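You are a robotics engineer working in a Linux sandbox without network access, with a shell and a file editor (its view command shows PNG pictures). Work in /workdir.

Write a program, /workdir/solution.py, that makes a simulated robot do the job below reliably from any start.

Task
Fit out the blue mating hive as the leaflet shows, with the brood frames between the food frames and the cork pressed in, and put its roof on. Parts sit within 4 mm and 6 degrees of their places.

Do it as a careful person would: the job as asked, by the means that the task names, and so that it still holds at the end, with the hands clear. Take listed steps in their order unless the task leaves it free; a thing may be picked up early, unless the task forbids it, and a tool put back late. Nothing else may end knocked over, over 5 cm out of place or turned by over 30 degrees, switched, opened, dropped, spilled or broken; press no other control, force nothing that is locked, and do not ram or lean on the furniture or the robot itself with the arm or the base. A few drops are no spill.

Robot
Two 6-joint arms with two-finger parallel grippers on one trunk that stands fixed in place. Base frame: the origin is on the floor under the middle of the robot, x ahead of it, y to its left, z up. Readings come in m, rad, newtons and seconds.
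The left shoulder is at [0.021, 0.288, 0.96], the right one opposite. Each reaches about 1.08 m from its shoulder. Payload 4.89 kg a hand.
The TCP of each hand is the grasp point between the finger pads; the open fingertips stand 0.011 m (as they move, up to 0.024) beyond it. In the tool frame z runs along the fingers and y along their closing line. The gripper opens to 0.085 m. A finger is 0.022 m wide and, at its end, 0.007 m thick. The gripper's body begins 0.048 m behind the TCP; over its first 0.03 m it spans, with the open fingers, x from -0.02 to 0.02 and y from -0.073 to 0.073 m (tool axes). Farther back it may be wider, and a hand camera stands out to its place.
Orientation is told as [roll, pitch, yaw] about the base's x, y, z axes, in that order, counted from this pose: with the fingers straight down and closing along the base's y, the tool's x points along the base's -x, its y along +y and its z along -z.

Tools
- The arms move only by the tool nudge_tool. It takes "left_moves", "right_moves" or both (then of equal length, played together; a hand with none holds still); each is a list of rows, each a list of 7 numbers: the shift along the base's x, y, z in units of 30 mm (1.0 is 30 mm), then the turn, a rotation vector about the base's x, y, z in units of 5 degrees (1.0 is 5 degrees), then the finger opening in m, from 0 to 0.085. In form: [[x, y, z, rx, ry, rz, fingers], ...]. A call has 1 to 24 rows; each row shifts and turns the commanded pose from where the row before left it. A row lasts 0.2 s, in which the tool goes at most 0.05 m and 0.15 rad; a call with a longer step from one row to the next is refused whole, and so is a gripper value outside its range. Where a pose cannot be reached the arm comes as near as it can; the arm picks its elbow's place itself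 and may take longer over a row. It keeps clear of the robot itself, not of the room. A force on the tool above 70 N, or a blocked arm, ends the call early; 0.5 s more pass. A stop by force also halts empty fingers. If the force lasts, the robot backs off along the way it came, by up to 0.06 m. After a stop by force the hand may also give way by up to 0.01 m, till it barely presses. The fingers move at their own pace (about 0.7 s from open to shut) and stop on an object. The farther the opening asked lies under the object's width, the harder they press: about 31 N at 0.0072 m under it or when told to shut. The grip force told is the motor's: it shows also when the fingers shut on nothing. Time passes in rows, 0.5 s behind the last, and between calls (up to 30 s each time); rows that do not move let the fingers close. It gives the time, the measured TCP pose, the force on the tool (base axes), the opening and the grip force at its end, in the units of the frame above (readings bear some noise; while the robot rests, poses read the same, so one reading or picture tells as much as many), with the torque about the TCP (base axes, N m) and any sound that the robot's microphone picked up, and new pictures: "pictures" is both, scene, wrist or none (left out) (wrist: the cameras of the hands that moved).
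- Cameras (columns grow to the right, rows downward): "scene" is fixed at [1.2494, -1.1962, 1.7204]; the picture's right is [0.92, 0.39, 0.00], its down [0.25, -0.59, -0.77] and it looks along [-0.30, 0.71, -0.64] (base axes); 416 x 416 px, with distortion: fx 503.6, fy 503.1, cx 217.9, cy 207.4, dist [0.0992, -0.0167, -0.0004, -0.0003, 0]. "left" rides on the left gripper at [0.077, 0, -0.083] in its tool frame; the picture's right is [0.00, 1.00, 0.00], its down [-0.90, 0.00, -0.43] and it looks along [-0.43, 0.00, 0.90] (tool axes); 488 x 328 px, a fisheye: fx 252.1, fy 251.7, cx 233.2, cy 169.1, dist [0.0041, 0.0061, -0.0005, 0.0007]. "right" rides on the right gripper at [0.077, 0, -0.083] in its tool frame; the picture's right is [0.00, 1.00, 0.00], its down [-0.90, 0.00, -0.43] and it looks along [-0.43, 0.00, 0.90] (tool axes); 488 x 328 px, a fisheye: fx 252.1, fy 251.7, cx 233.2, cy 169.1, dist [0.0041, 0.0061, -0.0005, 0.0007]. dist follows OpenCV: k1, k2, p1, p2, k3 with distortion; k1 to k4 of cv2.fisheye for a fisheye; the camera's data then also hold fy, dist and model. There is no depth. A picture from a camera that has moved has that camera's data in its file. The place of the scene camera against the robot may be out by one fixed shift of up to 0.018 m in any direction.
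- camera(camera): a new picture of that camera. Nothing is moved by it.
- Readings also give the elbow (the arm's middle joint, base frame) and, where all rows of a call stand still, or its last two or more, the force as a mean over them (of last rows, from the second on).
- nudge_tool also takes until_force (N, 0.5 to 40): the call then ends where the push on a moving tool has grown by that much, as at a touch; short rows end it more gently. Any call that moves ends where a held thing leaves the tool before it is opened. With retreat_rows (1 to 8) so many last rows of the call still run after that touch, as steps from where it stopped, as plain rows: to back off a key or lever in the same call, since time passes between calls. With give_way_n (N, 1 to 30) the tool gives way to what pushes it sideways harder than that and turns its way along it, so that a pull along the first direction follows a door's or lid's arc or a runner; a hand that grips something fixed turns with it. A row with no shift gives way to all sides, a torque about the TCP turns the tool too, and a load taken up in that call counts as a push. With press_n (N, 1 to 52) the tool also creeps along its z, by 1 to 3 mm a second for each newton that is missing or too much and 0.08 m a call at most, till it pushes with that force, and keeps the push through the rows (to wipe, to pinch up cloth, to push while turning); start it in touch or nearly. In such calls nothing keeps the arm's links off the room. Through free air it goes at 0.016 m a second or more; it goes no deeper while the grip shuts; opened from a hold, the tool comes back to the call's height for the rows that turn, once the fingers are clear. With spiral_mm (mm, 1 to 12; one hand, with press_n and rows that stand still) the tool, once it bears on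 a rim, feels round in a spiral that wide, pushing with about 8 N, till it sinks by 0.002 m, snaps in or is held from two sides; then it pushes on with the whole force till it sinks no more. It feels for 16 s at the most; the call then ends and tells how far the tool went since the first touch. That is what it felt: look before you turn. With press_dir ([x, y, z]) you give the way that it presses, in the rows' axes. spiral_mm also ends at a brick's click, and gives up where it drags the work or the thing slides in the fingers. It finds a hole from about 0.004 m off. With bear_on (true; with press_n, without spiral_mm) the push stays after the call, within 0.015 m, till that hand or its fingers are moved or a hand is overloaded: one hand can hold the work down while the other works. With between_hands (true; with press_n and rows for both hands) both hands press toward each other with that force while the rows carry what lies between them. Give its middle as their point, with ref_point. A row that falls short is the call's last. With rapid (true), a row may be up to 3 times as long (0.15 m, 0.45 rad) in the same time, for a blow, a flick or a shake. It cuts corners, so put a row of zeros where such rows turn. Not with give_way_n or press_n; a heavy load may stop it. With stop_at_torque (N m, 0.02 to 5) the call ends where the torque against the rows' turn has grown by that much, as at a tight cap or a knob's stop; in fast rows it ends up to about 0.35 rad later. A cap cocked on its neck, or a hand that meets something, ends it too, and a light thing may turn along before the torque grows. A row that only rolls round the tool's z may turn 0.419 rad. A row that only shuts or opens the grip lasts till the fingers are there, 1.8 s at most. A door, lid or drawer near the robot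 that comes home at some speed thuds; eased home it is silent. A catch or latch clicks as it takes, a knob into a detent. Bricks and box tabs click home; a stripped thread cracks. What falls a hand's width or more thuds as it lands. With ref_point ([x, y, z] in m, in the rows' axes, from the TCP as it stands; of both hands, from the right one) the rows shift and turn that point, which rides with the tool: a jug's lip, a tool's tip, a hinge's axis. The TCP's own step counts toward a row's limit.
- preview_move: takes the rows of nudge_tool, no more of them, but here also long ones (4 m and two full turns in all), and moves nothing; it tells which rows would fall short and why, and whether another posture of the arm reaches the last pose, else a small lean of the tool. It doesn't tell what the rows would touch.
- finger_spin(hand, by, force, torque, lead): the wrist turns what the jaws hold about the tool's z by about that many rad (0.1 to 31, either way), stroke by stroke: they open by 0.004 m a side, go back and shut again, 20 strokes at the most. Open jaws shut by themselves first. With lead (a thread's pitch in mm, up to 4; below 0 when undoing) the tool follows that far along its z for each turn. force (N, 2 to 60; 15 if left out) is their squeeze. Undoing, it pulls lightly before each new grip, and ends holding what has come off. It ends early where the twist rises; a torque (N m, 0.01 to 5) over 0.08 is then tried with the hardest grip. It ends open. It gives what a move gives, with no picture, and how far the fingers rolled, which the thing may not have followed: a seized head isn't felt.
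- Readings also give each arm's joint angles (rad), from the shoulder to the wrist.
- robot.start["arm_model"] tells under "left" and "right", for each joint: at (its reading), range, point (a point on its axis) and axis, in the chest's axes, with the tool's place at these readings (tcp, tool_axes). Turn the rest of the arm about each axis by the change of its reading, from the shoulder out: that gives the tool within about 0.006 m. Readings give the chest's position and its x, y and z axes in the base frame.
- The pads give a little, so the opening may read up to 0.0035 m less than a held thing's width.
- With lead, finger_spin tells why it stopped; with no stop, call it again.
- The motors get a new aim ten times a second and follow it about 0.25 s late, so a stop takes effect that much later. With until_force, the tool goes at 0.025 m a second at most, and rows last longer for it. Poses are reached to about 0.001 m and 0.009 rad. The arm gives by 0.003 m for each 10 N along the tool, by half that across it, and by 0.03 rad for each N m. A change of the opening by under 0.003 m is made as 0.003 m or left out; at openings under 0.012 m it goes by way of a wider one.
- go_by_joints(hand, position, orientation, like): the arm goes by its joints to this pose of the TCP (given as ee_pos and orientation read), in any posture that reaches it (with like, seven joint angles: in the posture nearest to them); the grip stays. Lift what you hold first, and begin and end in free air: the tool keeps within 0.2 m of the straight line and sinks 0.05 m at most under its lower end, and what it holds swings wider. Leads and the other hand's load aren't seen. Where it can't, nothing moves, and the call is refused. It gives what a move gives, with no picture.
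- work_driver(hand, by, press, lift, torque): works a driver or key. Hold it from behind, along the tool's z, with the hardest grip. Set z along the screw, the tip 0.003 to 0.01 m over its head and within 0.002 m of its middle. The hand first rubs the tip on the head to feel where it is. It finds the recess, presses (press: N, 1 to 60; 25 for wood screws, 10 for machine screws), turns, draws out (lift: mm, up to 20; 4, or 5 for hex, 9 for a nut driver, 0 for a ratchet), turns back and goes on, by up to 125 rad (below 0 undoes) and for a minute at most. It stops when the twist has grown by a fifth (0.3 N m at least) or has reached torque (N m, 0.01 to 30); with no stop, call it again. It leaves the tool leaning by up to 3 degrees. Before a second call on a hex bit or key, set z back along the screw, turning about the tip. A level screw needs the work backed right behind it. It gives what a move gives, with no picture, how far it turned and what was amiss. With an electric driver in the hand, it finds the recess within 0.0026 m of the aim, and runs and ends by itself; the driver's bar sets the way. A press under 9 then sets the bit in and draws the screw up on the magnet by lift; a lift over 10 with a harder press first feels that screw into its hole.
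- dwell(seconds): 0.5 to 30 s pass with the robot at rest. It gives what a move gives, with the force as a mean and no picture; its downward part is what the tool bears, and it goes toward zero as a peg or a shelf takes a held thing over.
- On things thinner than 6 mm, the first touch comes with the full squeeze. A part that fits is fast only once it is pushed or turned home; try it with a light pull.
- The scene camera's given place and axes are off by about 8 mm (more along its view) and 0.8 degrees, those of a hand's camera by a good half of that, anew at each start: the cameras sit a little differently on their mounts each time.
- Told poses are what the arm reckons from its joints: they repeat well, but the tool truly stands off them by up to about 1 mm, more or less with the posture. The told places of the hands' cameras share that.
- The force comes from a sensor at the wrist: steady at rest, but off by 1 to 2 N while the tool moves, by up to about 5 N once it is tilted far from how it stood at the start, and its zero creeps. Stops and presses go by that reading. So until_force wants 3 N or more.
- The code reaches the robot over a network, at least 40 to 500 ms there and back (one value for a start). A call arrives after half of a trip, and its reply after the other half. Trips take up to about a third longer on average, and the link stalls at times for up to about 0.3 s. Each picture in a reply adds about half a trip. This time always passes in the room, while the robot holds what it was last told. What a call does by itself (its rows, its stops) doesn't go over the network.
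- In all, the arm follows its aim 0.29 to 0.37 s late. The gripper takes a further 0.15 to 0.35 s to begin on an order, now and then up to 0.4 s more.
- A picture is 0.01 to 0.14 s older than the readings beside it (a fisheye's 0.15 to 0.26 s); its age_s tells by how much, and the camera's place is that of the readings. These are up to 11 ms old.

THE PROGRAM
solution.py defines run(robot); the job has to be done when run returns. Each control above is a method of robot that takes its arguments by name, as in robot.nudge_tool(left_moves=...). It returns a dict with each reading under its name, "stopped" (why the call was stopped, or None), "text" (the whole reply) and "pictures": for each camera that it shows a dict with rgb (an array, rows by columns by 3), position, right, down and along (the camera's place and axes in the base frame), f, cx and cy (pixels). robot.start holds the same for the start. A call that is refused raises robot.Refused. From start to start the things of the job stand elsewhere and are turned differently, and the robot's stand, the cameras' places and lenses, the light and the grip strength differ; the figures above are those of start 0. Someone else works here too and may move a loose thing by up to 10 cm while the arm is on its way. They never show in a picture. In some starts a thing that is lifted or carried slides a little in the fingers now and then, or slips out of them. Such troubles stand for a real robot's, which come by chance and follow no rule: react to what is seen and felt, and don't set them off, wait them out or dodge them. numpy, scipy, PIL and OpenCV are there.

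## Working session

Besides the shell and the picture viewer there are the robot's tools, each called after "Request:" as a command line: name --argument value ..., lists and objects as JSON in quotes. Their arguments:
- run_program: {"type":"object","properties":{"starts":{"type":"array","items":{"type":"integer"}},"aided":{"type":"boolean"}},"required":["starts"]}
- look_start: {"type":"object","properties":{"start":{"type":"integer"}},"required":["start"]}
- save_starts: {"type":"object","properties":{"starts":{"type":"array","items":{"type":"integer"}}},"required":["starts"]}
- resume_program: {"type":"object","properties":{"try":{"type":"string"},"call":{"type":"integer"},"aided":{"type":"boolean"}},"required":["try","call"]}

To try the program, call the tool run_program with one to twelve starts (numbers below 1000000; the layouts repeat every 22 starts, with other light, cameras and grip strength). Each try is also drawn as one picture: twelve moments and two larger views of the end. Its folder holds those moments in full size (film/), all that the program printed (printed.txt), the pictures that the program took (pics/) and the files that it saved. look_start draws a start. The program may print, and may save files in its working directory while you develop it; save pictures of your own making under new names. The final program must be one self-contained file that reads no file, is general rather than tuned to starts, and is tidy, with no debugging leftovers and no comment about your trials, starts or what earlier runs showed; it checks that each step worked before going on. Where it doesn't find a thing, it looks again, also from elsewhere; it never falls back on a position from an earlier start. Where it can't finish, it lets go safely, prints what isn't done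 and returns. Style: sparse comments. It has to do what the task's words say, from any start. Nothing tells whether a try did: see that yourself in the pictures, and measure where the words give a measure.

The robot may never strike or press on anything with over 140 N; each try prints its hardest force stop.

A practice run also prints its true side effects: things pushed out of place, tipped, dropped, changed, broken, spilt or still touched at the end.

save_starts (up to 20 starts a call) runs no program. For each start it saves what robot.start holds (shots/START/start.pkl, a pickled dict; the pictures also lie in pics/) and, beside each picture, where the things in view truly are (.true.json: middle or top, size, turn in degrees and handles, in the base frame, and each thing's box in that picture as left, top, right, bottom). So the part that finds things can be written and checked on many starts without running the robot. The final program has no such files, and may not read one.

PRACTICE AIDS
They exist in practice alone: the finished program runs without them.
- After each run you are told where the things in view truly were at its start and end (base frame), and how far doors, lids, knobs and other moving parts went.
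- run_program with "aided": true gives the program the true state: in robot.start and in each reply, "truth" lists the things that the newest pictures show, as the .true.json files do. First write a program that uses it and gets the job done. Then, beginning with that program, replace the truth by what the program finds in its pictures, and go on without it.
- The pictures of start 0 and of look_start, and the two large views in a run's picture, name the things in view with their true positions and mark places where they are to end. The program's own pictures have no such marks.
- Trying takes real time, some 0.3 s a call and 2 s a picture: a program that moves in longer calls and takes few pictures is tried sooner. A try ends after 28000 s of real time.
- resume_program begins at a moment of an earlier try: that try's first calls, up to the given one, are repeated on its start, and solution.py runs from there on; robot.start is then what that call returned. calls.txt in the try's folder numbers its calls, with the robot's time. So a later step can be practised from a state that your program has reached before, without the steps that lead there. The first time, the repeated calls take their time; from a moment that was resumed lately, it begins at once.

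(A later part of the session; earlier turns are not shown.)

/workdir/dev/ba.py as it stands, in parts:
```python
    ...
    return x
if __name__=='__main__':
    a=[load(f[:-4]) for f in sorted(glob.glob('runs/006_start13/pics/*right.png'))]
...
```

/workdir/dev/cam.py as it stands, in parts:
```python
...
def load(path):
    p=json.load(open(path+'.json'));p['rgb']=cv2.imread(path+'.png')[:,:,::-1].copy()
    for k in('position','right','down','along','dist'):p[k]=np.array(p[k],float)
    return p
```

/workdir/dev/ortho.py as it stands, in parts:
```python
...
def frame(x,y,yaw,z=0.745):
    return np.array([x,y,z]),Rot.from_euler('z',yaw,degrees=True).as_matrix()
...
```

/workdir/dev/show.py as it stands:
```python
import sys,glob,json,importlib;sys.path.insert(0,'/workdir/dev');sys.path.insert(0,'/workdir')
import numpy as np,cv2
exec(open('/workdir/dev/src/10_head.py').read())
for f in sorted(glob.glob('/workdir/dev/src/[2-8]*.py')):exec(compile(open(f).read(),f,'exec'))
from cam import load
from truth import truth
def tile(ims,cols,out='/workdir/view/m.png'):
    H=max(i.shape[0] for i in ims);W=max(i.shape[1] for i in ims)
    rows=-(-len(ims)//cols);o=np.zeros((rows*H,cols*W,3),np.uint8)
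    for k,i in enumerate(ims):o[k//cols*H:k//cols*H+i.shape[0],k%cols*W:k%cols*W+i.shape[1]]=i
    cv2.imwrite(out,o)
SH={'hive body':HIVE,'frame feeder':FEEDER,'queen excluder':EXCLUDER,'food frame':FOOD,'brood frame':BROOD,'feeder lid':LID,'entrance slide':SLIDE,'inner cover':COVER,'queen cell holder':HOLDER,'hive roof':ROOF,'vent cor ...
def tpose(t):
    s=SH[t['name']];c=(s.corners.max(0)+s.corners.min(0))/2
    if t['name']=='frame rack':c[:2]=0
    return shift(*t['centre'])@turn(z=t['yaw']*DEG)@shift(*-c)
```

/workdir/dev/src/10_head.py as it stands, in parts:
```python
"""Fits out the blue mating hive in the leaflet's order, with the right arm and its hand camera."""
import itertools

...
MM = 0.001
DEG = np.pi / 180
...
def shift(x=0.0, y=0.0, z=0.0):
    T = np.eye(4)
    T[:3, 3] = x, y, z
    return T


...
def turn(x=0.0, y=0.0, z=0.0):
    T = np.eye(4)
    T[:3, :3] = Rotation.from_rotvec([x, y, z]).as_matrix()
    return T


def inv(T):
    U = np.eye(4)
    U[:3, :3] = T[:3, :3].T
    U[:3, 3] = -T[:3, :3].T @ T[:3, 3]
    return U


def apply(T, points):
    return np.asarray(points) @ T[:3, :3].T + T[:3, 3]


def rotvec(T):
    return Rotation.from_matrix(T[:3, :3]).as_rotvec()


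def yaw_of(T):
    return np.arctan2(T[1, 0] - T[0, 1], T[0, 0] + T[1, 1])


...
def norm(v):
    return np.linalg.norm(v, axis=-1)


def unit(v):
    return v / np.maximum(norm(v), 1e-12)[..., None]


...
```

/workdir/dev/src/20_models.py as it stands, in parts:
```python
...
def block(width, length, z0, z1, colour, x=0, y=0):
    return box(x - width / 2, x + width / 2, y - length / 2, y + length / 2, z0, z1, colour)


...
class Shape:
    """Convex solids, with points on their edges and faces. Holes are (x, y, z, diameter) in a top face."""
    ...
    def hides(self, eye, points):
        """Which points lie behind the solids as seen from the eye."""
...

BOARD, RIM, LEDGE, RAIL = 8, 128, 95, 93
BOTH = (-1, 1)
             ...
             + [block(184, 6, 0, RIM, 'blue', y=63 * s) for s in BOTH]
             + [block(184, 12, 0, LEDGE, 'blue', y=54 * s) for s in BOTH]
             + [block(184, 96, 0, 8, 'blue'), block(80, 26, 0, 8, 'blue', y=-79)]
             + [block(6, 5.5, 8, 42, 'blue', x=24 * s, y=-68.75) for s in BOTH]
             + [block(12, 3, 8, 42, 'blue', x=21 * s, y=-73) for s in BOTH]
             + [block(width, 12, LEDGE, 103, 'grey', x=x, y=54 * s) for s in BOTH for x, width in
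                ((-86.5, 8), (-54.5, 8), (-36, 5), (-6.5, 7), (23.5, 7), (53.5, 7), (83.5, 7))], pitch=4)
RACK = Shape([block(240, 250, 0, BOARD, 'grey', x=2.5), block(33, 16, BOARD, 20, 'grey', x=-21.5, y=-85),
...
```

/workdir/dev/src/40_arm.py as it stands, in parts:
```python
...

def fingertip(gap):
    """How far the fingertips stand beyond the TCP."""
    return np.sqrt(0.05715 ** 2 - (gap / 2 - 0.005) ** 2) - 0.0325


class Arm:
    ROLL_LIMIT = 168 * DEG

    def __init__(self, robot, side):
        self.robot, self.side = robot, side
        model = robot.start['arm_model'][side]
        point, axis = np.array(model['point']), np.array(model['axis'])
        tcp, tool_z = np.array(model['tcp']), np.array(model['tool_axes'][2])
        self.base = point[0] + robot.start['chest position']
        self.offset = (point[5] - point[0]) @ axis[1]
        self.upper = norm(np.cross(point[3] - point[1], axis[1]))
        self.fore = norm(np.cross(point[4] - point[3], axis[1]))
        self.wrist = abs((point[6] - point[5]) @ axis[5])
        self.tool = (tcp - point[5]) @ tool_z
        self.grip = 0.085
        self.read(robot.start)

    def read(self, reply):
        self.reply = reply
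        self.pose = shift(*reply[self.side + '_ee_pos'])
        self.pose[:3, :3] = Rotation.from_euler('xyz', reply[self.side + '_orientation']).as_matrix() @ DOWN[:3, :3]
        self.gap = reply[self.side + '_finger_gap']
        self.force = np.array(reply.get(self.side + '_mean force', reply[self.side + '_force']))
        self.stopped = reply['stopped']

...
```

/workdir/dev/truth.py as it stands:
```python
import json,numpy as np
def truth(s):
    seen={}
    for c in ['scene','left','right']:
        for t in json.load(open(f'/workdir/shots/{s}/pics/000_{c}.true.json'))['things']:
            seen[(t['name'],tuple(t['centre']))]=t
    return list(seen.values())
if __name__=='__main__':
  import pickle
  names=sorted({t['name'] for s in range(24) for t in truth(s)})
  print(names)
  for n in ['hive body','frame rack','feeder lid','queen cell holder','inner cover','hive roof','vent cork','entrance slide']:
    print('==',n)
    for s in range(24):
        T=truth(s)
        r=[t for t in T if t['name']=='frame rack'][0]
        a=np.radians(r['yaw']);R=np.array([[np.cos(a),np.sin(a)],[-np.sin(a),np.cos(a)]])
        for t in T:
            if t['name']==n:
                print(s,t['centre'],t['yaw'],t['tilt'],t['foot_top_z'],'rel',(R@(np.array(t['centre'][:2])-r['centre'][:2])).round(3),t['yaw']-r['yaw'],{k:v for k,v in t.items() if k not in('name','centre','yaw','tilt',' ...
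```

View /workdir/view/m.png

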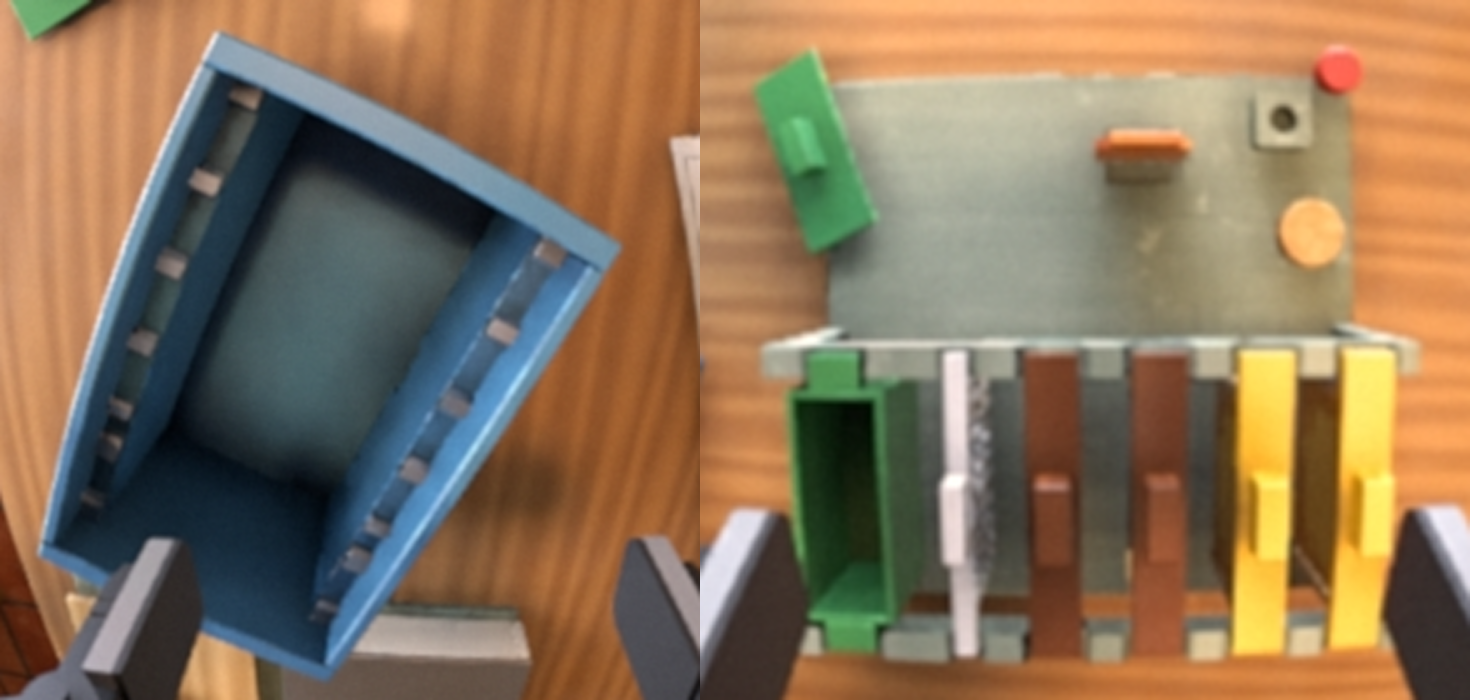

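```bash
cd /workdir && cat > dev/src/30_vision.py <<'EOF'


# ---------------------------------------------------------------- seeing

def fingertip(gap):
    """How far the fingertips stand beyond the TCP."""
    return np.sqrt(0.05715 ** 2 - (gap / 2 - 0.005) ** 2) - 0.0325


@functools.cache
def gripper(gap_mm):
    """The hand with its camera, in the tool frame."""
    half, tip = gap_mm / 2, fingertip(gap_mm * MM) / MM
    solids = [block(40, 80, -95, -48, 'grey'), block(76, 80, -200, -95, 'grey'),
              box(60, 100, -22, 22, -115, -84, 'grey')]
    for s in BOTH:
        solids += [block(22, 7, tip - 7, tip, 'grey', y=s * (half + 3.5)),
                   block(22, 13, tip - 37, tip - 7, 'grey', y=s * (half + 6.5)),
                   block(28, 34, tip - 62, tip - 37, 'grey', y=s * (half + 14)),
                   block(38, half + 30, -90, tip - 62, 'grey', y=s * (half / 2 + 28))]
    return Shape(solids, pitch=4)


class Thing:
    def __init__(self, name, shape, pose=None):
        self.name, self.shape, self.pose = name, shape, pose


class View:
    """A picture. The mount, which may be shared and changed, corrects the camera's told place."""

    def __init__(self, picture, mount=None, hands=()):
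        self.rgb = np.asarray(picture['rgb'], np.float32)
        self.lens = picture
        self.told = shift(*picture['position'])
        self.told[:3, :3] = Rotation.from_matrix(np.transpose([picture[k] for k in ('right', 'down', 'along')])).as_matrix()
        self.mount = np.eye(4) if mount is None else mount
        self.hands = list(hands)
        hue, saturation, value = cv2.split(cv2.cvtColor(cv2.GaussianBlur(self.rgb, (0, 0), 0.6), cv2.COLOR_RGB2HSV))
        self.likeness = np.stack([
            np.exp(-0.5 * (((hue - h + 180) % 360 - 180) / dh) ** 2)
            * np.clip(np.minimum(saturation - s0, s1 - saturation) / 0.1 + 1, 0, 1)
            for h, dh, s0, s1 in COLOURS.values()])

    @property
    def pose(self):
        return self.told @ self.mount

    def project(self, points):
        x, y, z = np.moveaxis(apply(inv(self.pose), points), -1, 0)
        k = self.lens['dist']
        if self.lens['model'] == 'fisheye':
            r = np.hypot(x, y) + 1e-12
            t = np.arctan2(r, z)
            s = t * np.polyval([*k[::-1], 1], t * t) / r
            u, v = x * s, y * s
        else:
            x, y = x / z, y / z
            r2 = np.minimum(x * x + y * y, 1)
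            s = np.polyval([k[4], k[1], k[0], 1], r2)
            u = x * s + 2 * k[2] * x * y + k[3] * (r2 + 2 * x * x)
            v = y * s + 2 * k[3] * x * y + k[2] * (r2 + 2 * y * y)
        return np.stack([self.lens['f'] * u + self.lens['cx'], self.lens['fy'] * v + self.lens['cy']], -1).astype(np.float32)

    def shows(self, points, things=()):
        uv = self.project(points)
        seen = ((uv > 3) & (uv < np.array(self.rgb.shape[1::-1]) - 4)).all(-1)
        seen &= norm(uv - [self.lens['cx'], self.lens['cy']]) < 1.02 * self.lens['f']
        for thing in [*self.hands, *things]:
            local = inv(thing.pose)
            seen[seen] = ~thing.shape.hides(apply(local, self.pose[:3, 3]), apply(local, points[seen]))
        return seen

    def like(self, uv, codes):
        """How well the pixels match the colours with these codes."""
        col, row = (np.clip(np.rint(uv[..., i]).astype(int), 0, self.rgb.shape[1 - i] - 1) for i in (0, 1))
        return self.likeness[codes.astype(int), row, col]


def sample(image, uv):
    return cv2.remap(image, uv, None, cv2.INTER_LINEAR, borderMode=cv2.BORDER_REPLICATE)


def trace(view, thing, others, reach):
    """For each visible edge point: the steps in the picture across it, and how poses would move it."""
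    E, R, eye = thing.shape.edges, thing.pose[:3, :3], view.pose[:3, 3]
    points = apply(thing.pose, E[:, :3])
    along, n, m = (E[:, i:i + 3] @ R.T for i in (3, 6, 9))
    ray = unit(points - eye)
    front = np.stack([(n * ray).sum(1), (m * ray).sum(1)]) < 0
    outline = front[0] != front[1]
    keep = (outline | front[0] & ((n * m).sum(1) < 0.7)) & (norm(np.cross(along, ray)) > 0.25)
    keep[keep] = view.shows(points[keep], [thing, *others])
    if not keep.any():
        return None
    points, outline, codes = points[keep], outline[keep, None], E[keep, 12, None]
    across = unit(np.cross(along, ray))[keep]
    across *= np.where((across * (n + m)[keep]).sum(1) < 0, -1, 1)[:, None]
    pixel = norm(points - eye)[:, None] / view.lens['f']
    offsets = np.arange(-reach - 2, reach + 2.1, 0.5)
    line = points[:, None] + (across * pixel)[:, None] * offsets[:, None]
    aside = (unit(np.cross(ray[keep], across)) * pixel)[:, None]
    uv = view.project(line)
    colour = (sample(view.rgb, uv) + sample(view.rgb, view.project(line + aside))
              + sample(view.rgb, view.project(line - aside))) / 3
    slope = norm(colour[:, 2:] - colour[:, :-2]) / (colour[:, 1:-1].mean(-1) + 60)
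    before, here, after = slope[:, 2:-4], slope[:, 3:-3], slope[:, 4:-2]
    own = view.like(uv, codes)
    inner, outer = own[:, :-8], own[:, 8:]
    match = np.where(outline, (0.2 + 0.8 * inner) * (1 - 0.4 * outer), 0.1 + 0.3 * (inner + outer))
    strength = ((here >= before) & (here > after)) * here ** 2 / (here ** 2 + 0.08 ** 2) * match
    place = offsets[4:-4] + 0.25 * np.clip((after - before) / np.maximum(2 * here - before - after, 1e-6), -1, 1)
    pull = across / pixel
    C = view.pose[:3, :3]
    slopes = np.c_[pull @ R, np.cross(points - thing.pose[:3, 3], pull) @ R, -pull @ C, -np.cross(points - eye, pull) @ C]
    return place, strength, slopes, outline[:, 0]


def nudge(delta):
    return shift(*delta[:3]) @ turn(*delta[3:])


def departure(T):
    return np.r_[T[:3, 3], rotvec(T)]


def fit(thing, views, others=(), slack=(8, 8, 1, 0.5, 0.5, 8), reaches=(8, 4, 3), calibrate=False):
    """Lays the thing's edges on those in the pictures; slack is its doubt in mm and degrees, in its own axes."""
    found = Thing(thing.name, thing.shape, thing.pose)
    doubt = np.r_[slack, [4, 4, 4, 0.5, 0.5, 0.5] if calibrate else [1e-3] * 6] * np.tile(np.repeat([MM, DEG], 3), 2)
    for reach in reaches:
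        traces = [t for t in (trace(view, found, others, reach) for view in views) if t]
        if not traces:
            break
        place, strength, slopes, _ = map(np.concatenate, zip(*traces))
        gone = np.r_[departure(inv(thing.pose) @ found.pose), departure(views[0].mount) * calibrate]
        delta = np.zeros(12)
        for width in np.geomspace(reach / 2, max(0.6, reach / 6), 8):
            weight = strength * np.exp(-0.5 * ((place - (slopes @ delta)[:, None]) / width) ** 2)
            weight /= (weight.sum(1, keepdims=True) + 0.3) * (2 * width) ** 2
            delta = np.linalg.solve(slopes.T * weight.sum(1) @ slopes + np.diag(doubt ** -2),
                                    slopes.T @ (weight * place).sum(1) - gone / doubt ** 2)
        found.pose = found.pose @ nudge(delta[:6])
        if calibrate:
            views[0].mount[:] = views[0].mount @ nudge(delta[6:])
    return found


def agreement(thing, views, others=()):
    """Shares of the outline and of the faces that the pictures bear out, and the share that is in view."""
    edge, face, facing = [], [], 0
    for view in views:
        traced = trace(view, thing, others, 2)
        if traced:
            place, strength, _, outline = traced
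            edge += list((strength * np.exp(-0.5 * (place / 1.2) ** 2)).max(1)[outline])
        skin = thing.shape.skin
        points = apply(thing.pose, skin[:, :3])
        area = (skin[:, 3:6] @ thing.pose[:3, :3].T * unit(view.pose[:3, 3] - points)).sum(1)
        seen = area > 0.2
        facing += seen.sum()
        seen[seen] = view.shows(points[seen], [thing, *others])
        face += list(view.like(view.project(points[seen]), skin[seen, 6]))
    return (np.mean(edge), np.mean(face), len(face) / facing) if edge and face else (0, 0, 0)
EOF
sed -i 's/^import itertools/import functools\nimport itertools/' dev/src/10_head.py
python3 - <<'EOF'
s=open('/workdir/dev/src/40_arm.py').read()
a=s.index('def fingertip');b=s.index('class Arm')
open('/workdir/dev/src/40_arm.py','w').write(s[:a]+s[b:])
EOF
cat >> dev/show.py <<'EOF'
CAM=np.eye(4);CAM[:3,:3]=np.array([[0,1,0],[-0.9025,0,-0.4307],[-0.4307,0,0.9025]]).T;CAM[:3,3]=0.077,0,-0.083
def view_of(path,mount=None,gap=85):
    p=load(path);v=View(p,mount)
    if 'scene' not in path:v.hands=[Thing('hand',gripper(gap),v.told@inv(CAM))]
    return v
def rundir(s):return sorted(glob.glob(f'/workdir/runs/01[01]_start{s}'))[0]
def survey(s,mount):return [view_of(f[:-4],mount) for f in sorted(glob.glob(rundir(s)+'/pics/*_right.png'))[1:]]
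def things_of(s):
    out={}
    for t in sorted(truth(s%22),key=lambda t:t['centre'][0]):
        if t['name'] in SH:
            n=t['name']+('2' if t['name'] in out else '')
            out[n]=Thing(n,SH[t['name']],tpose(t));out[n].truth=t
    return out
def draw(view,things,others=(),z=3,pad=15,crop=True,dots=True):
    im=cv2.resize(view.rgb[:,:,::-1].astype(np.uint8),None,fx=z,fy=z,interpolation=cv2.INTER_CUBIC);U=[]
    for t in things:
        E=t.shape.edges;P=apply(t.pose,E[:,:3]);R=t.pose[:3,:3];ray=P-view.pose[:3,3]
        n,m=E[:,6:9]@R.T,E[:,9:12]@R.T;a,b=(n*ray).sum(1)<0,(m*ray).sum(1)<0
        k=(a!=b)|a&((n*m).sum(1)<.7)
        h=view.hands
        if t in h:view.hands=[]
        k[k]=view.shows(P[k],[t]+[o for o in others if o.name!=t.name]);view.hands=h
        uv=(view.project(P[k])+.5)*z-.5;U.append(uv)
        for (u,v),o in zip(uv,(a!=b)[k]):
            if dots:im[int(round(v)):int(round(v))+2,int(round(u)):int(round(u))+2]=(255,0,255) if o else (0,255,255)
    U=np.concatenate(U)
    if crop and len(U):
        a=np.maximum(U.min(0)-pad*z,0).astype(int);b=(U.max(0)+pad*z).astype(int);im=im[a[1]:b[1],a[0]:b[0]]
    return im
def err(a,b):
    d=departure(inv(b)@a);return np.r_[d[:3]/MM,d[3:]/DEG]
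np.set_printoptions(precision=2,suppress=True,linewidth=200)
EOF
cat > dev/t1.py <<'EOF'
exec(open('/workdir/dev/show.py').read())
import time,pickle
M={}
for s in range(110,132):
    mount=np.eye(4);V=survey(s,mount);T=things_of(s);t0=time.time()
    h=fit(T['hive body'],V[1:5],slack=(8,8,.3,.1,.1,8),reaches=(12,8,4,3,2),calibrate=True)
    per=[err(fit(h,[v],slack=(8,8,.3,.1,.1,8),reaches=(3,2)).pose,h.pose)[[0,1,5]] for v in V[1:5]]
    print(s,err(mount,np.eye(4)),err(h.pose,T['hive body'].pose)[[0,1,5]],np.abs(per).max(0),np.array(agreement(h,V[1:5])),round(time.time()-t0,1))
    M[s]=mount,h.pose
    if s==110:tile([draw(v,[h]+v.hands,z=2,crop=False) for v in V[1:3]],2)
pickle.dump(M,open('/workdir/dev/mounts.pkl','wb'))
EOF
python3 dev/t1.py
```

```text
110 [-0.92  0.31 -3.49  0.1   0.53  0.02] [-0.54 -0.3   0.01] [0. 0. 0.] [0 0 0] 0.1
111 [ 2.27 -3.49 -5.79  0.22  0.12 -0.13] [-0.1  -0.6  -0.12] [0. 0. 0.] [0 0 0] 0.1
112 [ 3.49 -0.94  2.88 -0.    0.21 -0.36] [ 0.2  -0.16  0.47] [0.23 0.36 0.07] [0.6  0.92 0.92] 0.5
113 [ 0.42 -0.47 -3.42  0.15 -0.03  0.19] [ 0.33  2.15 -0.77] [0. 0. 0.] [0 0 0] 0.1
114 [ 5.15  6.06 -3.09 -0.82 -0.15  0.37] [ 0.1  -0.46 -0.16] [0. 0. 0.] [0 0 0] 0.1
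115 [ 2.65  2.58 -2.53 -0.24  0.16  0.14] [-1.66 -0.41  0.23] [0. 0. 0.] [0 0 0] 0.1
116 [-2.25  0.73  3.67  0.24 -0.04 -0.02] [-0.26 -0.52  0.1 ] [0.1  0.09 0.11] [0.55 0.85 0.94] 0.3
117 [-6.36  2.69  4.79 -0.01 -0.01 -0.47] [-0.06 -1.3   0.22] [0.11 0.25 0.07] [0.6  0.86 0.91] 0.6
118 [ 4.55 -0.75  7.72 -0.53  0.29 -0.46] [ 2.14 -0.6  -0.18] [0.04 0.15 0.05] [0.57 0.92 0.94] 0.6
119 [ 1.08  3.54  1.74 -0.17 -0.15 -0.26] [ 0.94 -1.02 -0.37] [0.24 0.05 0.1 ] [0.67 0.87 0.94] 0.5
120 [ 2.    3.53 -1.97 -0.32  0.08  0.26] [-0.1  -1.05 -0.42] [0. 0. 0.] [0 0 0] 0.2
121 [-1.23  5.79 -2.39 -0.25  0.17 -0.26] [-0.4   0.54  0.54] [0. 0. 0.] [0 0 0] 0.2
122 [-3.43  0.75 -2.79  0.1  -0.07 -0.27] [0.88 0.18 0.02] [0. 0. 0.] [0 0 0] 0.1
123 [ -1.75   2.19 -11.22   0.32  -0.11  -0.2 ] [0.27 1.24 0.23] [0. 0. 0.] [0 0 0] 0.1
124 [-2.6   2.7   6.96 -0.76 -0.37 -0.24] [-1.25  0.29  0.21] [0.26 0.38 0.13] [0.6  0.86 0.92] 0.6
125 [ 0.01  0.84 -2.3  -0.12  0.24 -0.01] [ 0.19 -0.85 -0.09] [0. 0. 0.] [0 0 0] 0.2
126 [ 3.42  5.37 -2.36 -0.34 -0.19 -0.16] [ 1.41 -0.66  0.46] [0. 0. 0.] [0 0 0] 0.1
127 [-0.71  0.57 -6.41 -0.21  0.45 -0.28] [ 0.76  0.97 -0.48] [0. 0. 0.] [0 0 0] 0.2
128 [ 1.98  1.51  6.24 -0.1  -0.12 -0.39] [-1.23 -0.22  0.24] [0.11 0.06 0.08] [0.58 0.96 0.94] 0.6
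129 [-4.88 -0.82  2.71 -0.34  0.11 -0.24] [-2.46 -0.93  0.53] [0.7  0.24 0.08] [0.53 0.92 0.92] 0.6
130 [-1.67 -0.44  1.97 -0.23  0.26  0.03] [ 0.11 -0.69  0.84] [0.37 0.07 0.11] [0.58 0.93 0.92] 0.6
131 [-3.04 -0.7  -8.79 -0.05 -0.03 -0.15] [-0.07  0.69  0.45] [0. 0. 0.] [0 0 0] 0.2
```

View /workdir/view/m.png

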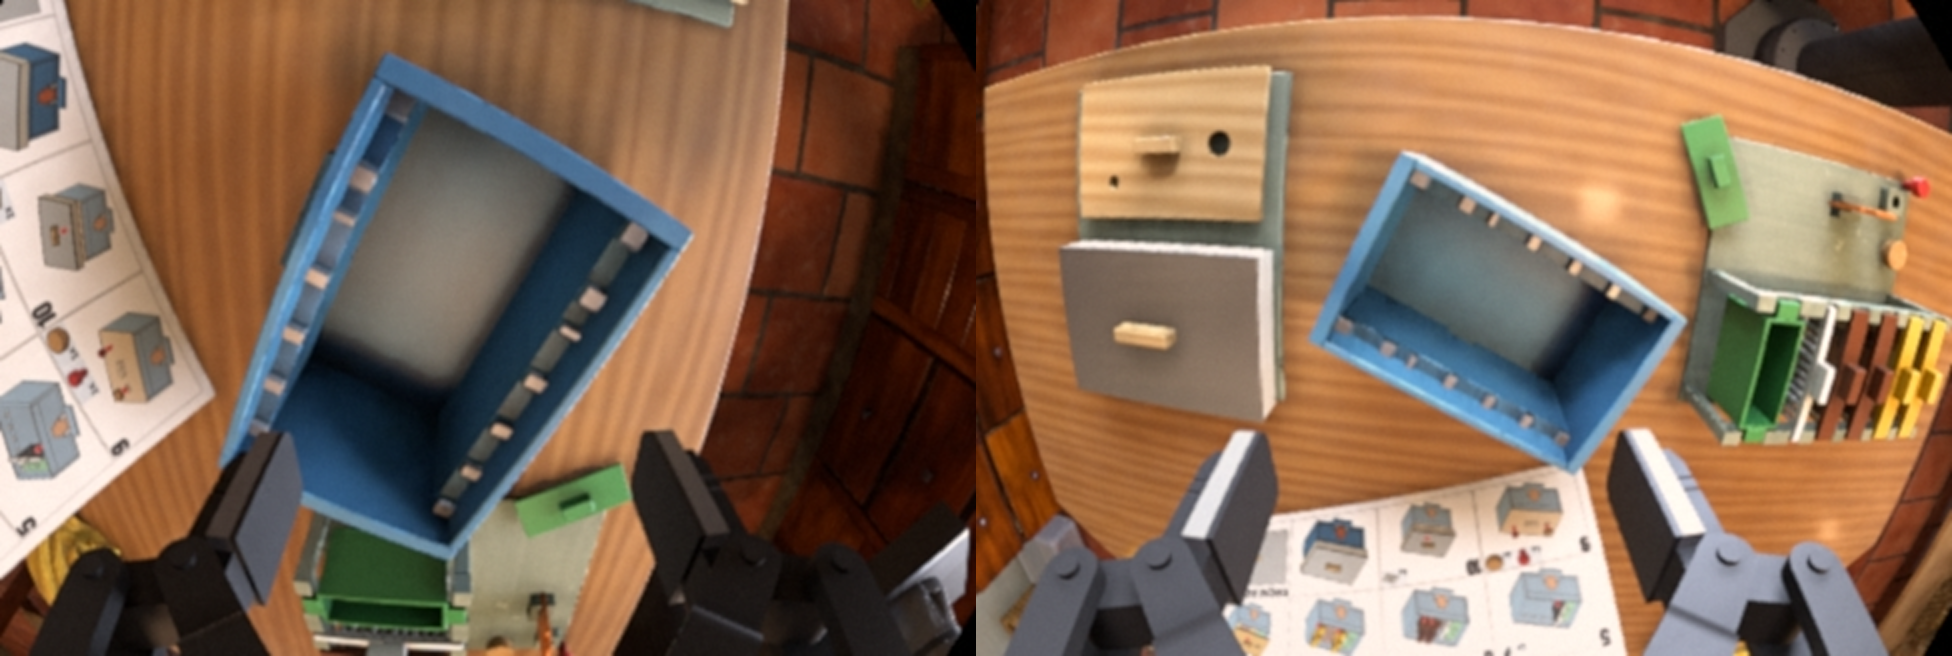

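```bash
cd /workdir && python3 - <<'EOF'
s=open('dev/src/30_vision.py').read()
s=s.replace('''def gripper(gap_mm):
    """The hand with its camera, in the tool frame."""''','''def gripper(gap_mm, camera=False):
    """The hand in the tool frame."""''')
s=s.replace('''    solids = [block(40, 80, -95, -48, 'grey'), block(76, 80, -200, -95, 'grey'),
              box(60, 100, -22, 22, -115, -84, 'grey')]
''','''    solids = [block(40, 80, -95, -48, 'grey'), block(76, 80, -200, -95, 'grey')]
    solids += [box(60, 100, -22, 22, -115, -78, 'grey')] * camera
''').replace("[4, 4, 4, 0.5, 0.5, 0.5]","[4, 4, 8, 0.5, 0.5, 0.5]")
open('dev/src/30_vision.py','w').write(s)
EOF
python3 dev/t1.py
```

```text
110 [-0.39 -1.11 -3.11 -0.24  0.43  0.14] [-0.69  0.11 -0.11] [0.16 0.37 0.1 ] [0.5  0.77 0.93] 0.5
111 [ 2.39 -4.98 -6.21 -0.12  0.1  -0.48] [-0.29 -0.63  0.21] [0.19 0.11 0.1 ] [0.57 0.89 0.93] 0.5
112 [ 3.5  -0.94  2.89 -0.    0.21 -0.36] [ 0.19 -0.16  0.47] [0.23 0.36 0.07] [0.6  0.92 0.92] 0.5
113 [ 0.11 -2.71 -3.58 -0.42  0.02 -0.44] [-0.02  2.29 -0.1 ] [0.06 0.29 0.1 ] [0.54 0.89 0.94] 0.5
114 [ 2.33 10.13  1.15 -0.47  0.45 -0.2 ] [0.14 1.2  0.37] [0.11 0.18 0.11] [0.6  0.92 0.92] 0.4
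115 [ 2.2   3.28 -2.55 -0.16  0.28  0.27] [-2.44 -0.41  0.03] [0.39 0.14 0.15] [0.62 0.88 0.91] 0.3
116 [-2.23  0.7   3.69  0.23 -0.04 -0.03] [-0.27 -0.53  0.09] [0.1  0.1  0.11] [0.55 0.85 0.94] 0.3
117 [-6.36  2.66  4.81 -0.02 -0.01 -0.47] [-0.06 -1.3   0.22] [0.1  0.26 0.06] [0.6  0.86 0.91] 0.4
118 [ 4.57 -0.74  7.75 -0.53  0.28 -0.45] [ 2.15 -0.6  -0.19] [0.06 0.13 0.06] [0.57 0.92 0.94] 0.4
119 [ 1.07  3.53  1.75 -0.18 -0.14 -0.26] [ 0.94 -1.02 -0.37] [0.25 0.05 0.1 ] [0.67 0.87 0.94] 0.3
120 [ 1.45  3.02 -2.31 -0.49  0.2   0.07] [-0.65 -0.84 -0.15] [0.19 0.04 0.12] [0.61 0.94 0.91] 0.5
121 [-2.16  5.8  -2.75 -0.33  0.39 -0.55] [-1.19  0.66  0.82] [0.52 0.1  0.05] [0.59 0.91 0.91] 0.4
122 [-3.7   0.68 -3.13  0.08 -0.04 -0.36] [0.67 0.43 0.08] [0.28 0.23 0.07] [0.66 0.88 0.93] 0.4
123 [ -3.07   1.86 -12.42   0.17   0.16  -0.52] [-0.42  1.42  0.51] [0.54 0.22 0.13] [0.59 0.9  0.9 ] 0.3
124 [-2.6   2.66  6.99 -0.76 -0.37 -0.23] [-1.25  0.29  0.21] [0.27 0.39 0.13] [0.6  0.86 0.92] 0.3
125 [-0.09  1.33 -3.04 -0.07  0.27  0.  ] [-0.12 -1.32 -0.05] [0.07 0.08 0.05] [0.64 0.92 0.95] 0.4
126 [ 4.16  5.66 -2.73 -0.33 -0.34 -0.04] [ 1.39 -0.53  0.35] [0.45 0.09 0.2 ] [0.56 0.84 0.93] 0.3
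127 [-2.03 -0.09 -7.18 -0.37  0.76 -0.68] [ 0.2   1.1  -0.08] [0.19 0.12 0.11] [0.61 0.94 0.92] 0.4
128 [ 1.97  1.5   6.26 -0.09 -0.12 -0.38] [-1.23 -0.22  0.23] [0.12 0.06 0.08] [0.58 0.96 0.94] 0.4
129 [-4.9  -0.85  2.71 -0.34  0.11 -0.26] [-2.46 -0.93  0.55] [0.79 0.25 0.08] [0.53 0.92 0.92] 0.4
130 [-1.66 -0.44  1.99 -0.23  0.26  0.03] [ 0.11 -0.69  0.85] [0.35 0.08 0.12] [0.58 0.93 0.92] 0.4
131 [-4.74 -1.59 -9.26 -0.29  0.29 -0.56] [-0.77  0.96  0.84] [0.11 0.2  0.13] [0.59 0.9  0.92] 0.4
```

View /workdir/view/m.png

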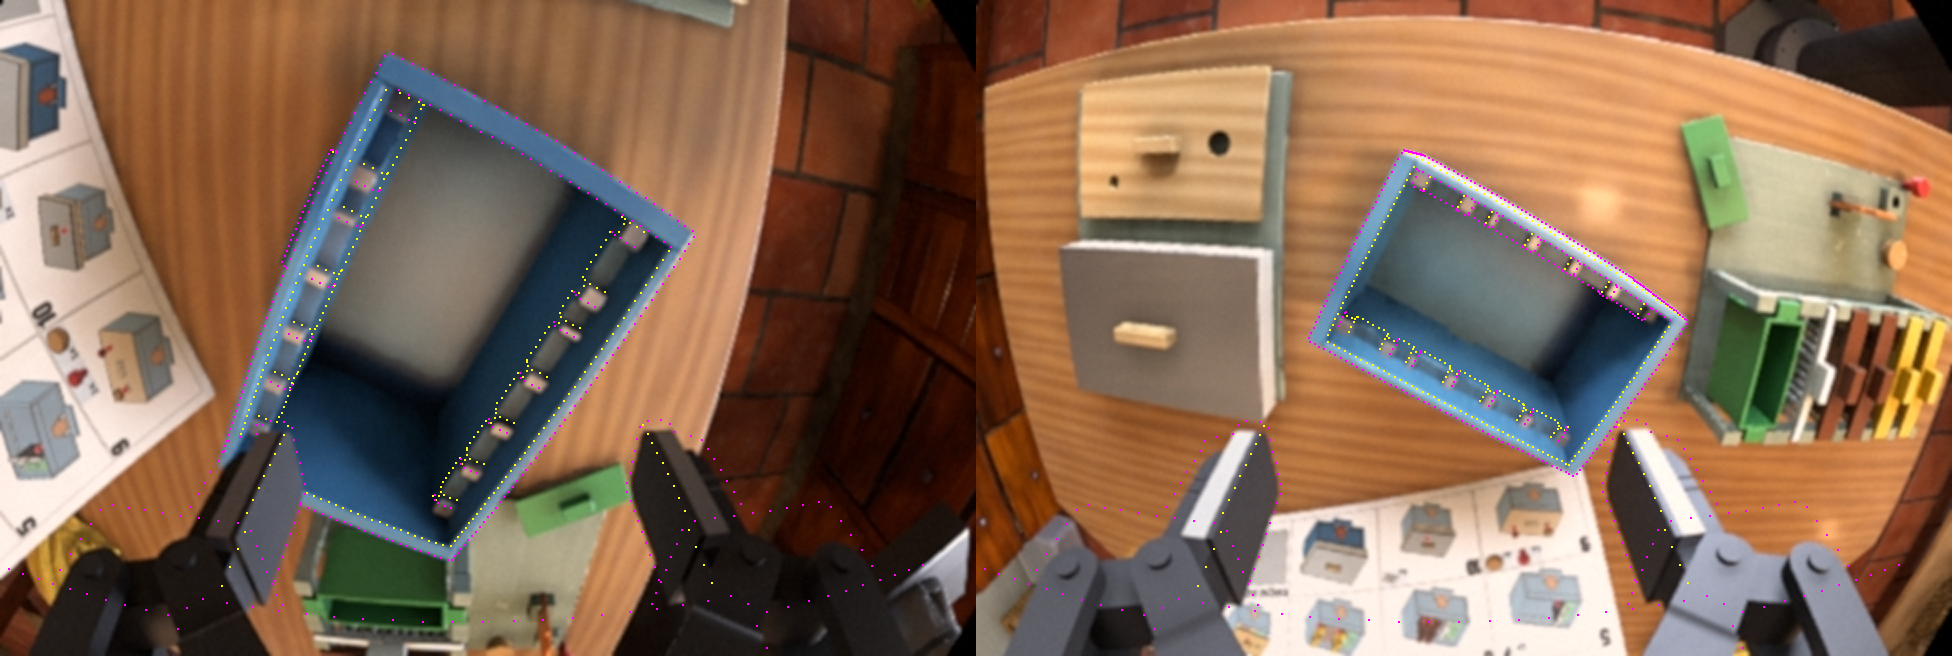

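```bash
cd /workdir && cat > dev/t2.py <<'EOF'
exec(open('/workdir/dev/show.py').read())
import pickle
M=pickle.load(open('/workdir/dev/mounts.pkl','rb'))
def avg(items,axis,val,ra,rb,s=6,grid=10,sel=None):
    a=np.arange(ra[0],ra[1],1/s);b=np.arange(rb[1],rb[0],-1/s);A,B=np.meshgrid(a,b);V=np.full_like(A,val)
    P=np.stack({'z':(A,B,V),'y':(A,V,B),'x':(V,A,B)}[axis],-1)/1000
    acc=np.zeros(A.shape+(3,));W=np.zeros(A.shape)
    for v,pose in items:
        e=apply(inv(pose),v.pose[:3,3])*1000
        if sel and not sel(e):continue
        Q=apply(pose,P);uv=v.project(Q);w=v.shows(Q[::6,::6].reshape(-1,3)).reshape(Q[::6,::6].shape[:2]).astype(np.float32)
        w=cv2.resize(w,A.shape[::-1])/norm(e-P.mean((0,1))*1000)**2
        acc+=cv2.remap(v.rgb,uv,None,cv2.INTER_CUBIC)*w[...,None];W+=w
    im=acc/np.maximum(W,1e-12)[...,None];im=im+1.0*(im-cv2.GaussianBlur(im,(0,0),s))
    im=np.clip(im*255/np.percentile(im,99),0,255).astype(np.uint8)[:,:,::-1].copy()
    for g in range(int(np.ceil(ra[0]/grid))*grid,int(ra[1]),grid):
        u=int(round((g-ra[0])*s));cv2.putText(im,str(g),(u+1,10),0,0.33,(0,255,255),1);im[::5,min(u,im.shape[1]-1)]=(0,255,255)
    for g in range(int(np.ceil(rb[0]/grid))*grid,int(rb[1]),grid):
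        v=int(round((rb[1]-g)*s));cv2.putText(im,str(g),(0,v-2),0,0.33,(0,255,255),1);im[min(v,im.shape[0]-1),::5]=(0,255,255)
    return im
if __name__=='__main__' and len(sys.argv)==1:
  I=[(v,M[s][1]) for s in M for v in survey(s,M[s][0])[1:5]]
  print(np.array([rotvec(turn(z=-yaw_of(M[s][1]))@M[s][1])[:2]/DEG for s in M]).T)
  ims=[avg(I,'z',z,(-106,106),(42,70),sel=lambda e:e[1]<45) for z in(95,99,103,107)]
  ims+=[avg(I,'y',48,(-106,106),(80,112),sel=lambda e:e[1]<-30),avg(I,'z',128,(-106,106),(52,72))]
  tile(ims,1)
EOF
python3 dev/t2.py
```

```text
[[ 0.04 -0.    0.13  0.06  0.03 -0.04 -0.02 -0.1  -0.04 -0.01  0.08 -0.05 -0.06 -0.01 -0.07 -0.02 -0.04  0.03  0.    0.05 -0.    0.09]
 [-0.08  0.04  0.08  0.17 -0.03  0.05 -0.03 -0.06 -0.04  0.02  0.02 -0.01 -0.06 -0.04 -0.01 -0.08 -0.06 -0.04 -0.02 -0.03 -0.03 -0.02]]
```

View /workdir/view/m.png

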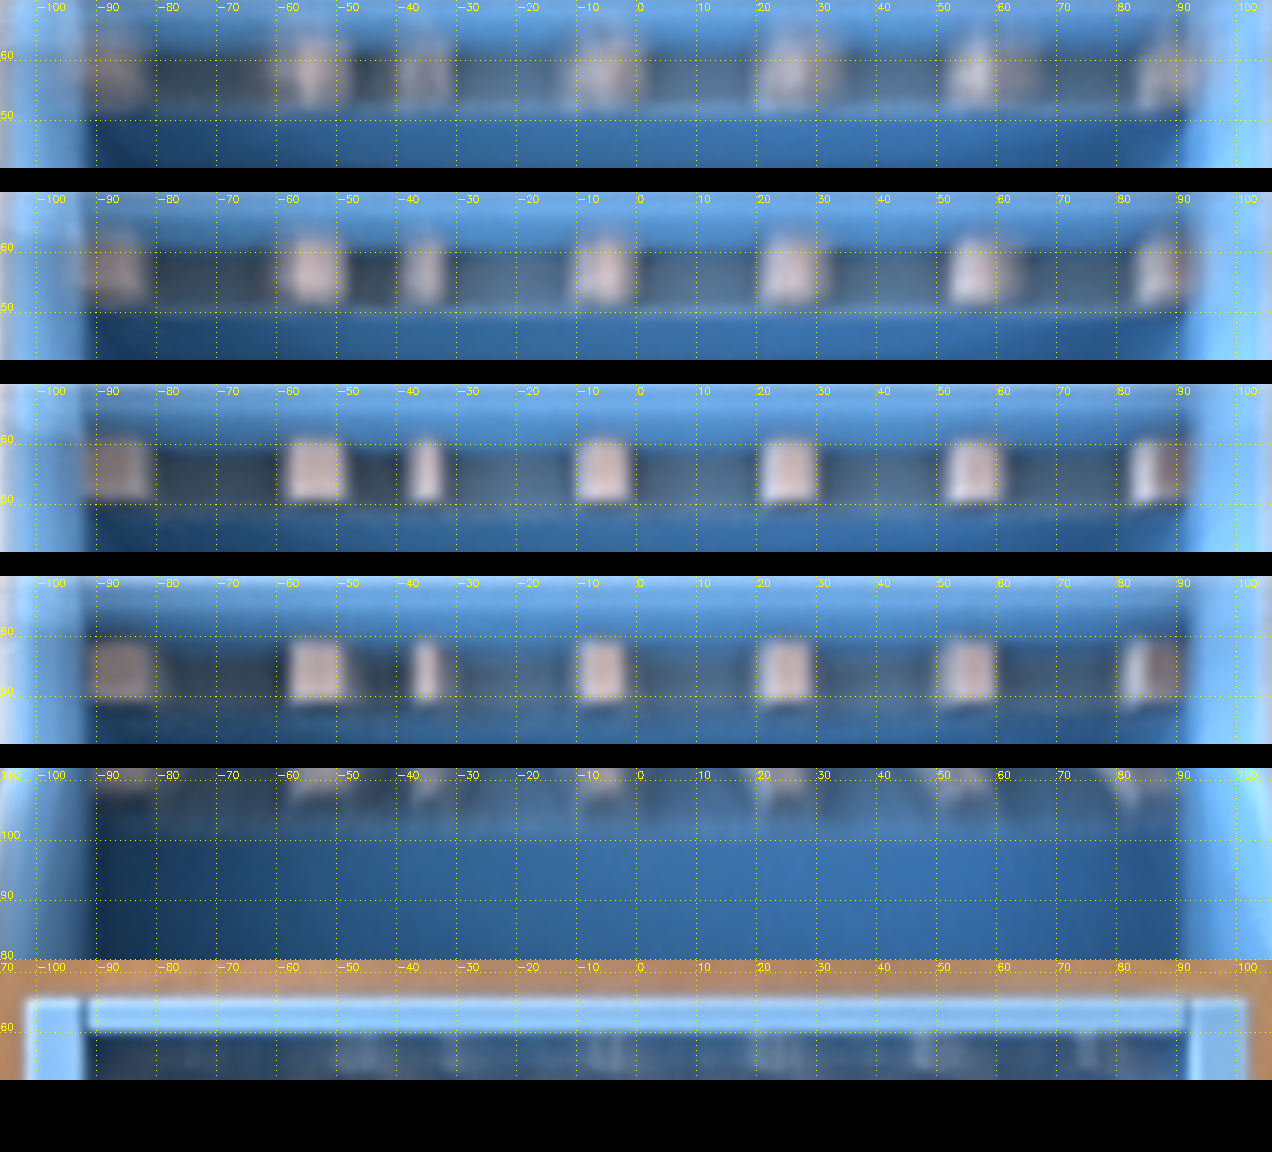

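```bash
cd /workdir && python3 - <<'EOF'
s=open('dev/src/20_models.py').read()
s=s.replace("8, 128, 95, 93","8, 128, 100, 93")
s=s.replace("block(184, 12, 0, LEDGE, 'blue', y=54 * s)","block(184, 10, 0, LEDGE, 'blue', y=55 * s)").replace("block(184, 96, 0, 8","block(184, 100, 0, 8")
s=s.replace("""block(width, 12, LEDGE, 103, 'grey', x=x, y=54 * s) for s in BOTH for x, width in
                ((-86.5, 8), (-54.5, 8), (-36, 5), (-6.5, 7), (23.5, 7), (53.5, 7), (83.5, 7))]""","""block(width, 10, LEDGE, 104, 'grey', x=x, y=55 * s) for s in BOTH for x, width in
                ((-86.5, 11), (-53, 9), (-35.2, 4.5), (-6, 8), (25, 8), (56, 8), (87.5, 9))]""")
open('dev/src/20_models.py','w').write(s)
s=open('dev/t1.py').read()
s=s.replace("h=fit(T['hive body'],V[1:5],","h=fit(T['hive body'],V[:6],").replace("    if s==110","    #")
open('dev/t1.py','w').write(s)
EOF
python3 dev/t1.py | cut -c1-110
cat > dev/t3.py <<'EOF'
import sys;sys.argv.append('x')
exec(open('/workdir/dev/t2.py').read())
S={};F={}
for s in M:
    V=survey(s,M[s][0]);T=things_of(s);T['hive body'].pose=M[s][1]
    for n,t in T.items():
        if n=='hive body':continue
        vs=[V[5],V[6],V[2],V[4]] if n in('inner cover','hive roof') else [V[0],V[2],V[4]]
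        O=[o for o in T.values() if o is not t]
        tl=max(.5,t.truth['tilt'])
        f=fit(t,vs,O,slack=(3,3,1,tl,tl,2),reaches=(4,3,2))
        S.setdefault(n,[]).append(np.r_[err(f.pose,t.pose),agreement(f,vs[:1],O)]);F.setdefault(s,{})[n]=f.pose
    F[s]['hive body']=M[s][1]
pickle.dump(F,open('/workdir/dev/fits.pkl','wb'))
for n,a in S.items():
    a=np.array(a);print(f'{n:18}',np.median(a,0)[:6],a.std(0)[:6],'min',a.min(0)[6:],'med',np.median(a,0)[6:8])
EOF
python3 dev/t3.py
```

```text
110 [ 0.11 -0.95 -3.04 -0.18  0.33  0.31] [-0.63  0.14 -0.35] [0.19 0.76 0.1 ] [0.56 0.78 0.93] 0.5
111 [ 2.49 -4.22 -6.01  0.07  0.11 -0.13] [-0.24 -0.61 -0.11] [0.27 0.19 0.09] [0.66 0.9  0.94] 0.5
112 [ 2.69 -1.13  3.29 -0.02  0.35 -0.05] [ 0.22 -0.1   0.17] [0.36 0.43 0.06] [0.68 0.92 0.92] 0.5
113 [ 0.08 -2.21 -3.14 -0.29  0.04 -0.14] [ 0.09  2.1  -0.42] [0.09 0.36 0.1 ] [0.63 0.89 0.95] 0.5
114 [ 3.1  10.96  1.62 -0.27  0.23  0.47] [ 0.23  1.01 -0.37] [0.49 0.35 0.16] [0.68 0.92 0.93] 0.5
115 [ 1.98  3.9  -2.5  -0.01  0.32  0.57] [-2.45 -0.48 -0.28] [0.5  0.26 0.14] [0.7  0.88 0.91] 0.5
116 [-2.6   1.04  4.    0.36  0.06  0.28] [-0.24 -0.4  -0.2 ] [0.23 0.28 0.04] [0.65 0.86 0.94] 0.5
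117 [-5.61  3.78  4.89  0.28 -0.19  0.09] [ 0.14 -1.39 -0.37] [0.28 0.41 0.03] [0.71 0.86 0.92] 0.5
118 [ 4.84 -0.04  7.97 -0.34  0.23 -0.13] [ 2.12 -0.68 -0.51] [0.19 0.38 0.08] [0.67 0.92 0.94] 0.4
119 [ 1.01  4.07  1.77 -0.04 -0.13 -0.  ] [ 0.94 -0.89 -0.62] [0.28 0.07 0.12] [0.78 0.88 0.94] 0.4
120 [ 1.86  3.25 -2.22 -0.44  0.1   0.25] [-0.71 -0.85 -0.36] [0.25 0.15 0.12] [0.69 0.94 0.91] 0.4
121 [-1.71  6.31 -2.56 -0.21  0.26  0.02] [-1.03  0.66  0.24] [0.49 0.28 0.06] [0.66 0.92 0.92] 0.4
122 [-3.53  1.58 -3.06  0.32 -0.07  0.01] [ 0.75  0.5  -0.3 ] [0.28 0.32 0.07] [0.78 0.89 0.94] 0.4
123 [ -2.29   2.18 -12.41   0.26  -0.01  -0.2 ] [-0.36  1.33  0.15] [0.59 0.34 0.09] [0.66 0.9  0.9 ] 0.4
124 [-2.49  2.76  7.02 -0.73 -0.39 -0.09] [-1.25  0.23  0.06] [0.29 0.36 0.13] [0.7  0.87 0.92] 0.4
125 [ 0.09  1.6  -2.66  0.02  0.22  0.28] [-0.12 -1.29 -0.31] [0.13 0.13 0.06] [0.75 0.93 0.95] 0.4
126 [ 3.94  6.16 -2.56 -0.18 -0.27  0.21] [ 1.5  -0.41  0.07] [0.55 0.39 0.11] [0.67 0.85 0.93] 0.4
127 [-1.89 -0.14 -6.89 -0.36  0.7  -0.18] [ 0.34  1.1  -0.54] [0.57 0.22 0.16] [0.68 0.94 0.93] 0.5
128 [ 2.32  2.26  6.6   0.11 -0.19 -0.09] [-1.25 -0.24 -0.05] [0.23 0.22 0.09] [0.68 0.96 0.95] 0.5
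129 [-4.98 -0.62  2.65 -0.28  0.12 -0.08] [-2.51 -1.03  0.42] [0.34 0.27 0.13] [0.59 0.92 0.93] 0.5
130 [-1.62 -0.44  2.23 -0.21  0.24  0.35] [ 0.17 -0.67  0.52] [0.39 0.19 0.13] [0.65 0.94 0.93] 0.4
131 [-4.08 -1.71 -8.84 -0.29  0.13 -0.08] [-0.72  0.92  0.33] [0.67 0.34 0.13] [0.65 0.91 0.92] 0.4
queen cell holder  [ 0.32 -0.06 -0.27  0.    0.01  0.01] [1.   1.02 0.41 1.03 1.63 0.06] min [0.33 0.55 0.18] med [0.64 0.86]
vent cork          [ 0.39 -0.18 -0.05  0.04  0.04  0.03] [0.94 1.05 0.55 0.03 0.05 0.05] min [0.52 0.84 0.92] med [0.71 0.96]
entrance slide     [-0.61 -0.12 -0.01 -0.14  0.04  2.24] [1.11 1.18 0.35 0.15 0.06 0.89] min [0.1  0.28 0.96] med [0.46 0.53]
food frame         [ 0.48  0.34 -0.02  0.    0.21  0.14] [0.85 0.97 0.46 0.1  0.23 0.19] min [0.37 0.43 0.82] med [0.47 0.6 ]
food frame2        [ 0.    0.13 -0.23  0.06  1.08 -0.03] [0.83 1.09 0.52 0.08 0.11 0.21] min [0.37 0.67 0.9 ] med [0.53 0.88]
frame rack         [ 2.22 -0.08  0.67 -0.15  0.08  0.06] [0.83 0.92 0.47 0.14 0.12 0.19] min [0.45 0.91 0.49] med [0.52 0.97]
brood frame        [ 0.08  0.97 -0.34 -0.07  0.94  0.1 ] [0.92 1.   0.47 0.07 0.19 0.29] min [0.32 0.78 0.9 ] med [0.5  0.94]
feeder lid         [-0.12 -0.39  0.73 -0.02  0.   -0.46] [0.98 1.34 0.66 4.46 3.63 0.59] min [0.49 0.79 0.85] med [0.59 0.95]
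brood frame2       [ 0.35  0.57  0.05 -0.   -0.67 -0.24] [0.85 0.84 0.5  0.17 0.39 0.27] min [0.5  0.77 0.9 ] med [0.59 0.93]
queen excluder     [ 0.42 -0.07  0.95  0.1   0.09  0.01] [0.91 0.97 0.4  0.13 0.14 0.23] min [0.42 0.99 0.95] med [0.47 1.  ]
frame feeder       [ 0.2   0.69  0.41 -0.12  0.06 -0.15] [0.77 1.   0.42 0.12 0.11 0.27] min [0.37 0.87 0.74] med [0.53 0.94]
inner cover        [-0.29  0.05  2.27  0.12 -0.03 -0.15] [0.85 0.99 0.51 0.85 0.56 0.29] min [0.54 0.75 0.89] med [0.59 0.95]
hive roof          [ 0.03  0.29  0.17 -0.6   0.14 -0.04] [1.05 1.28 0.5  1.33 1.26 0.22] min [0.52 0.86 0.94] med [0.63 0.97]
```

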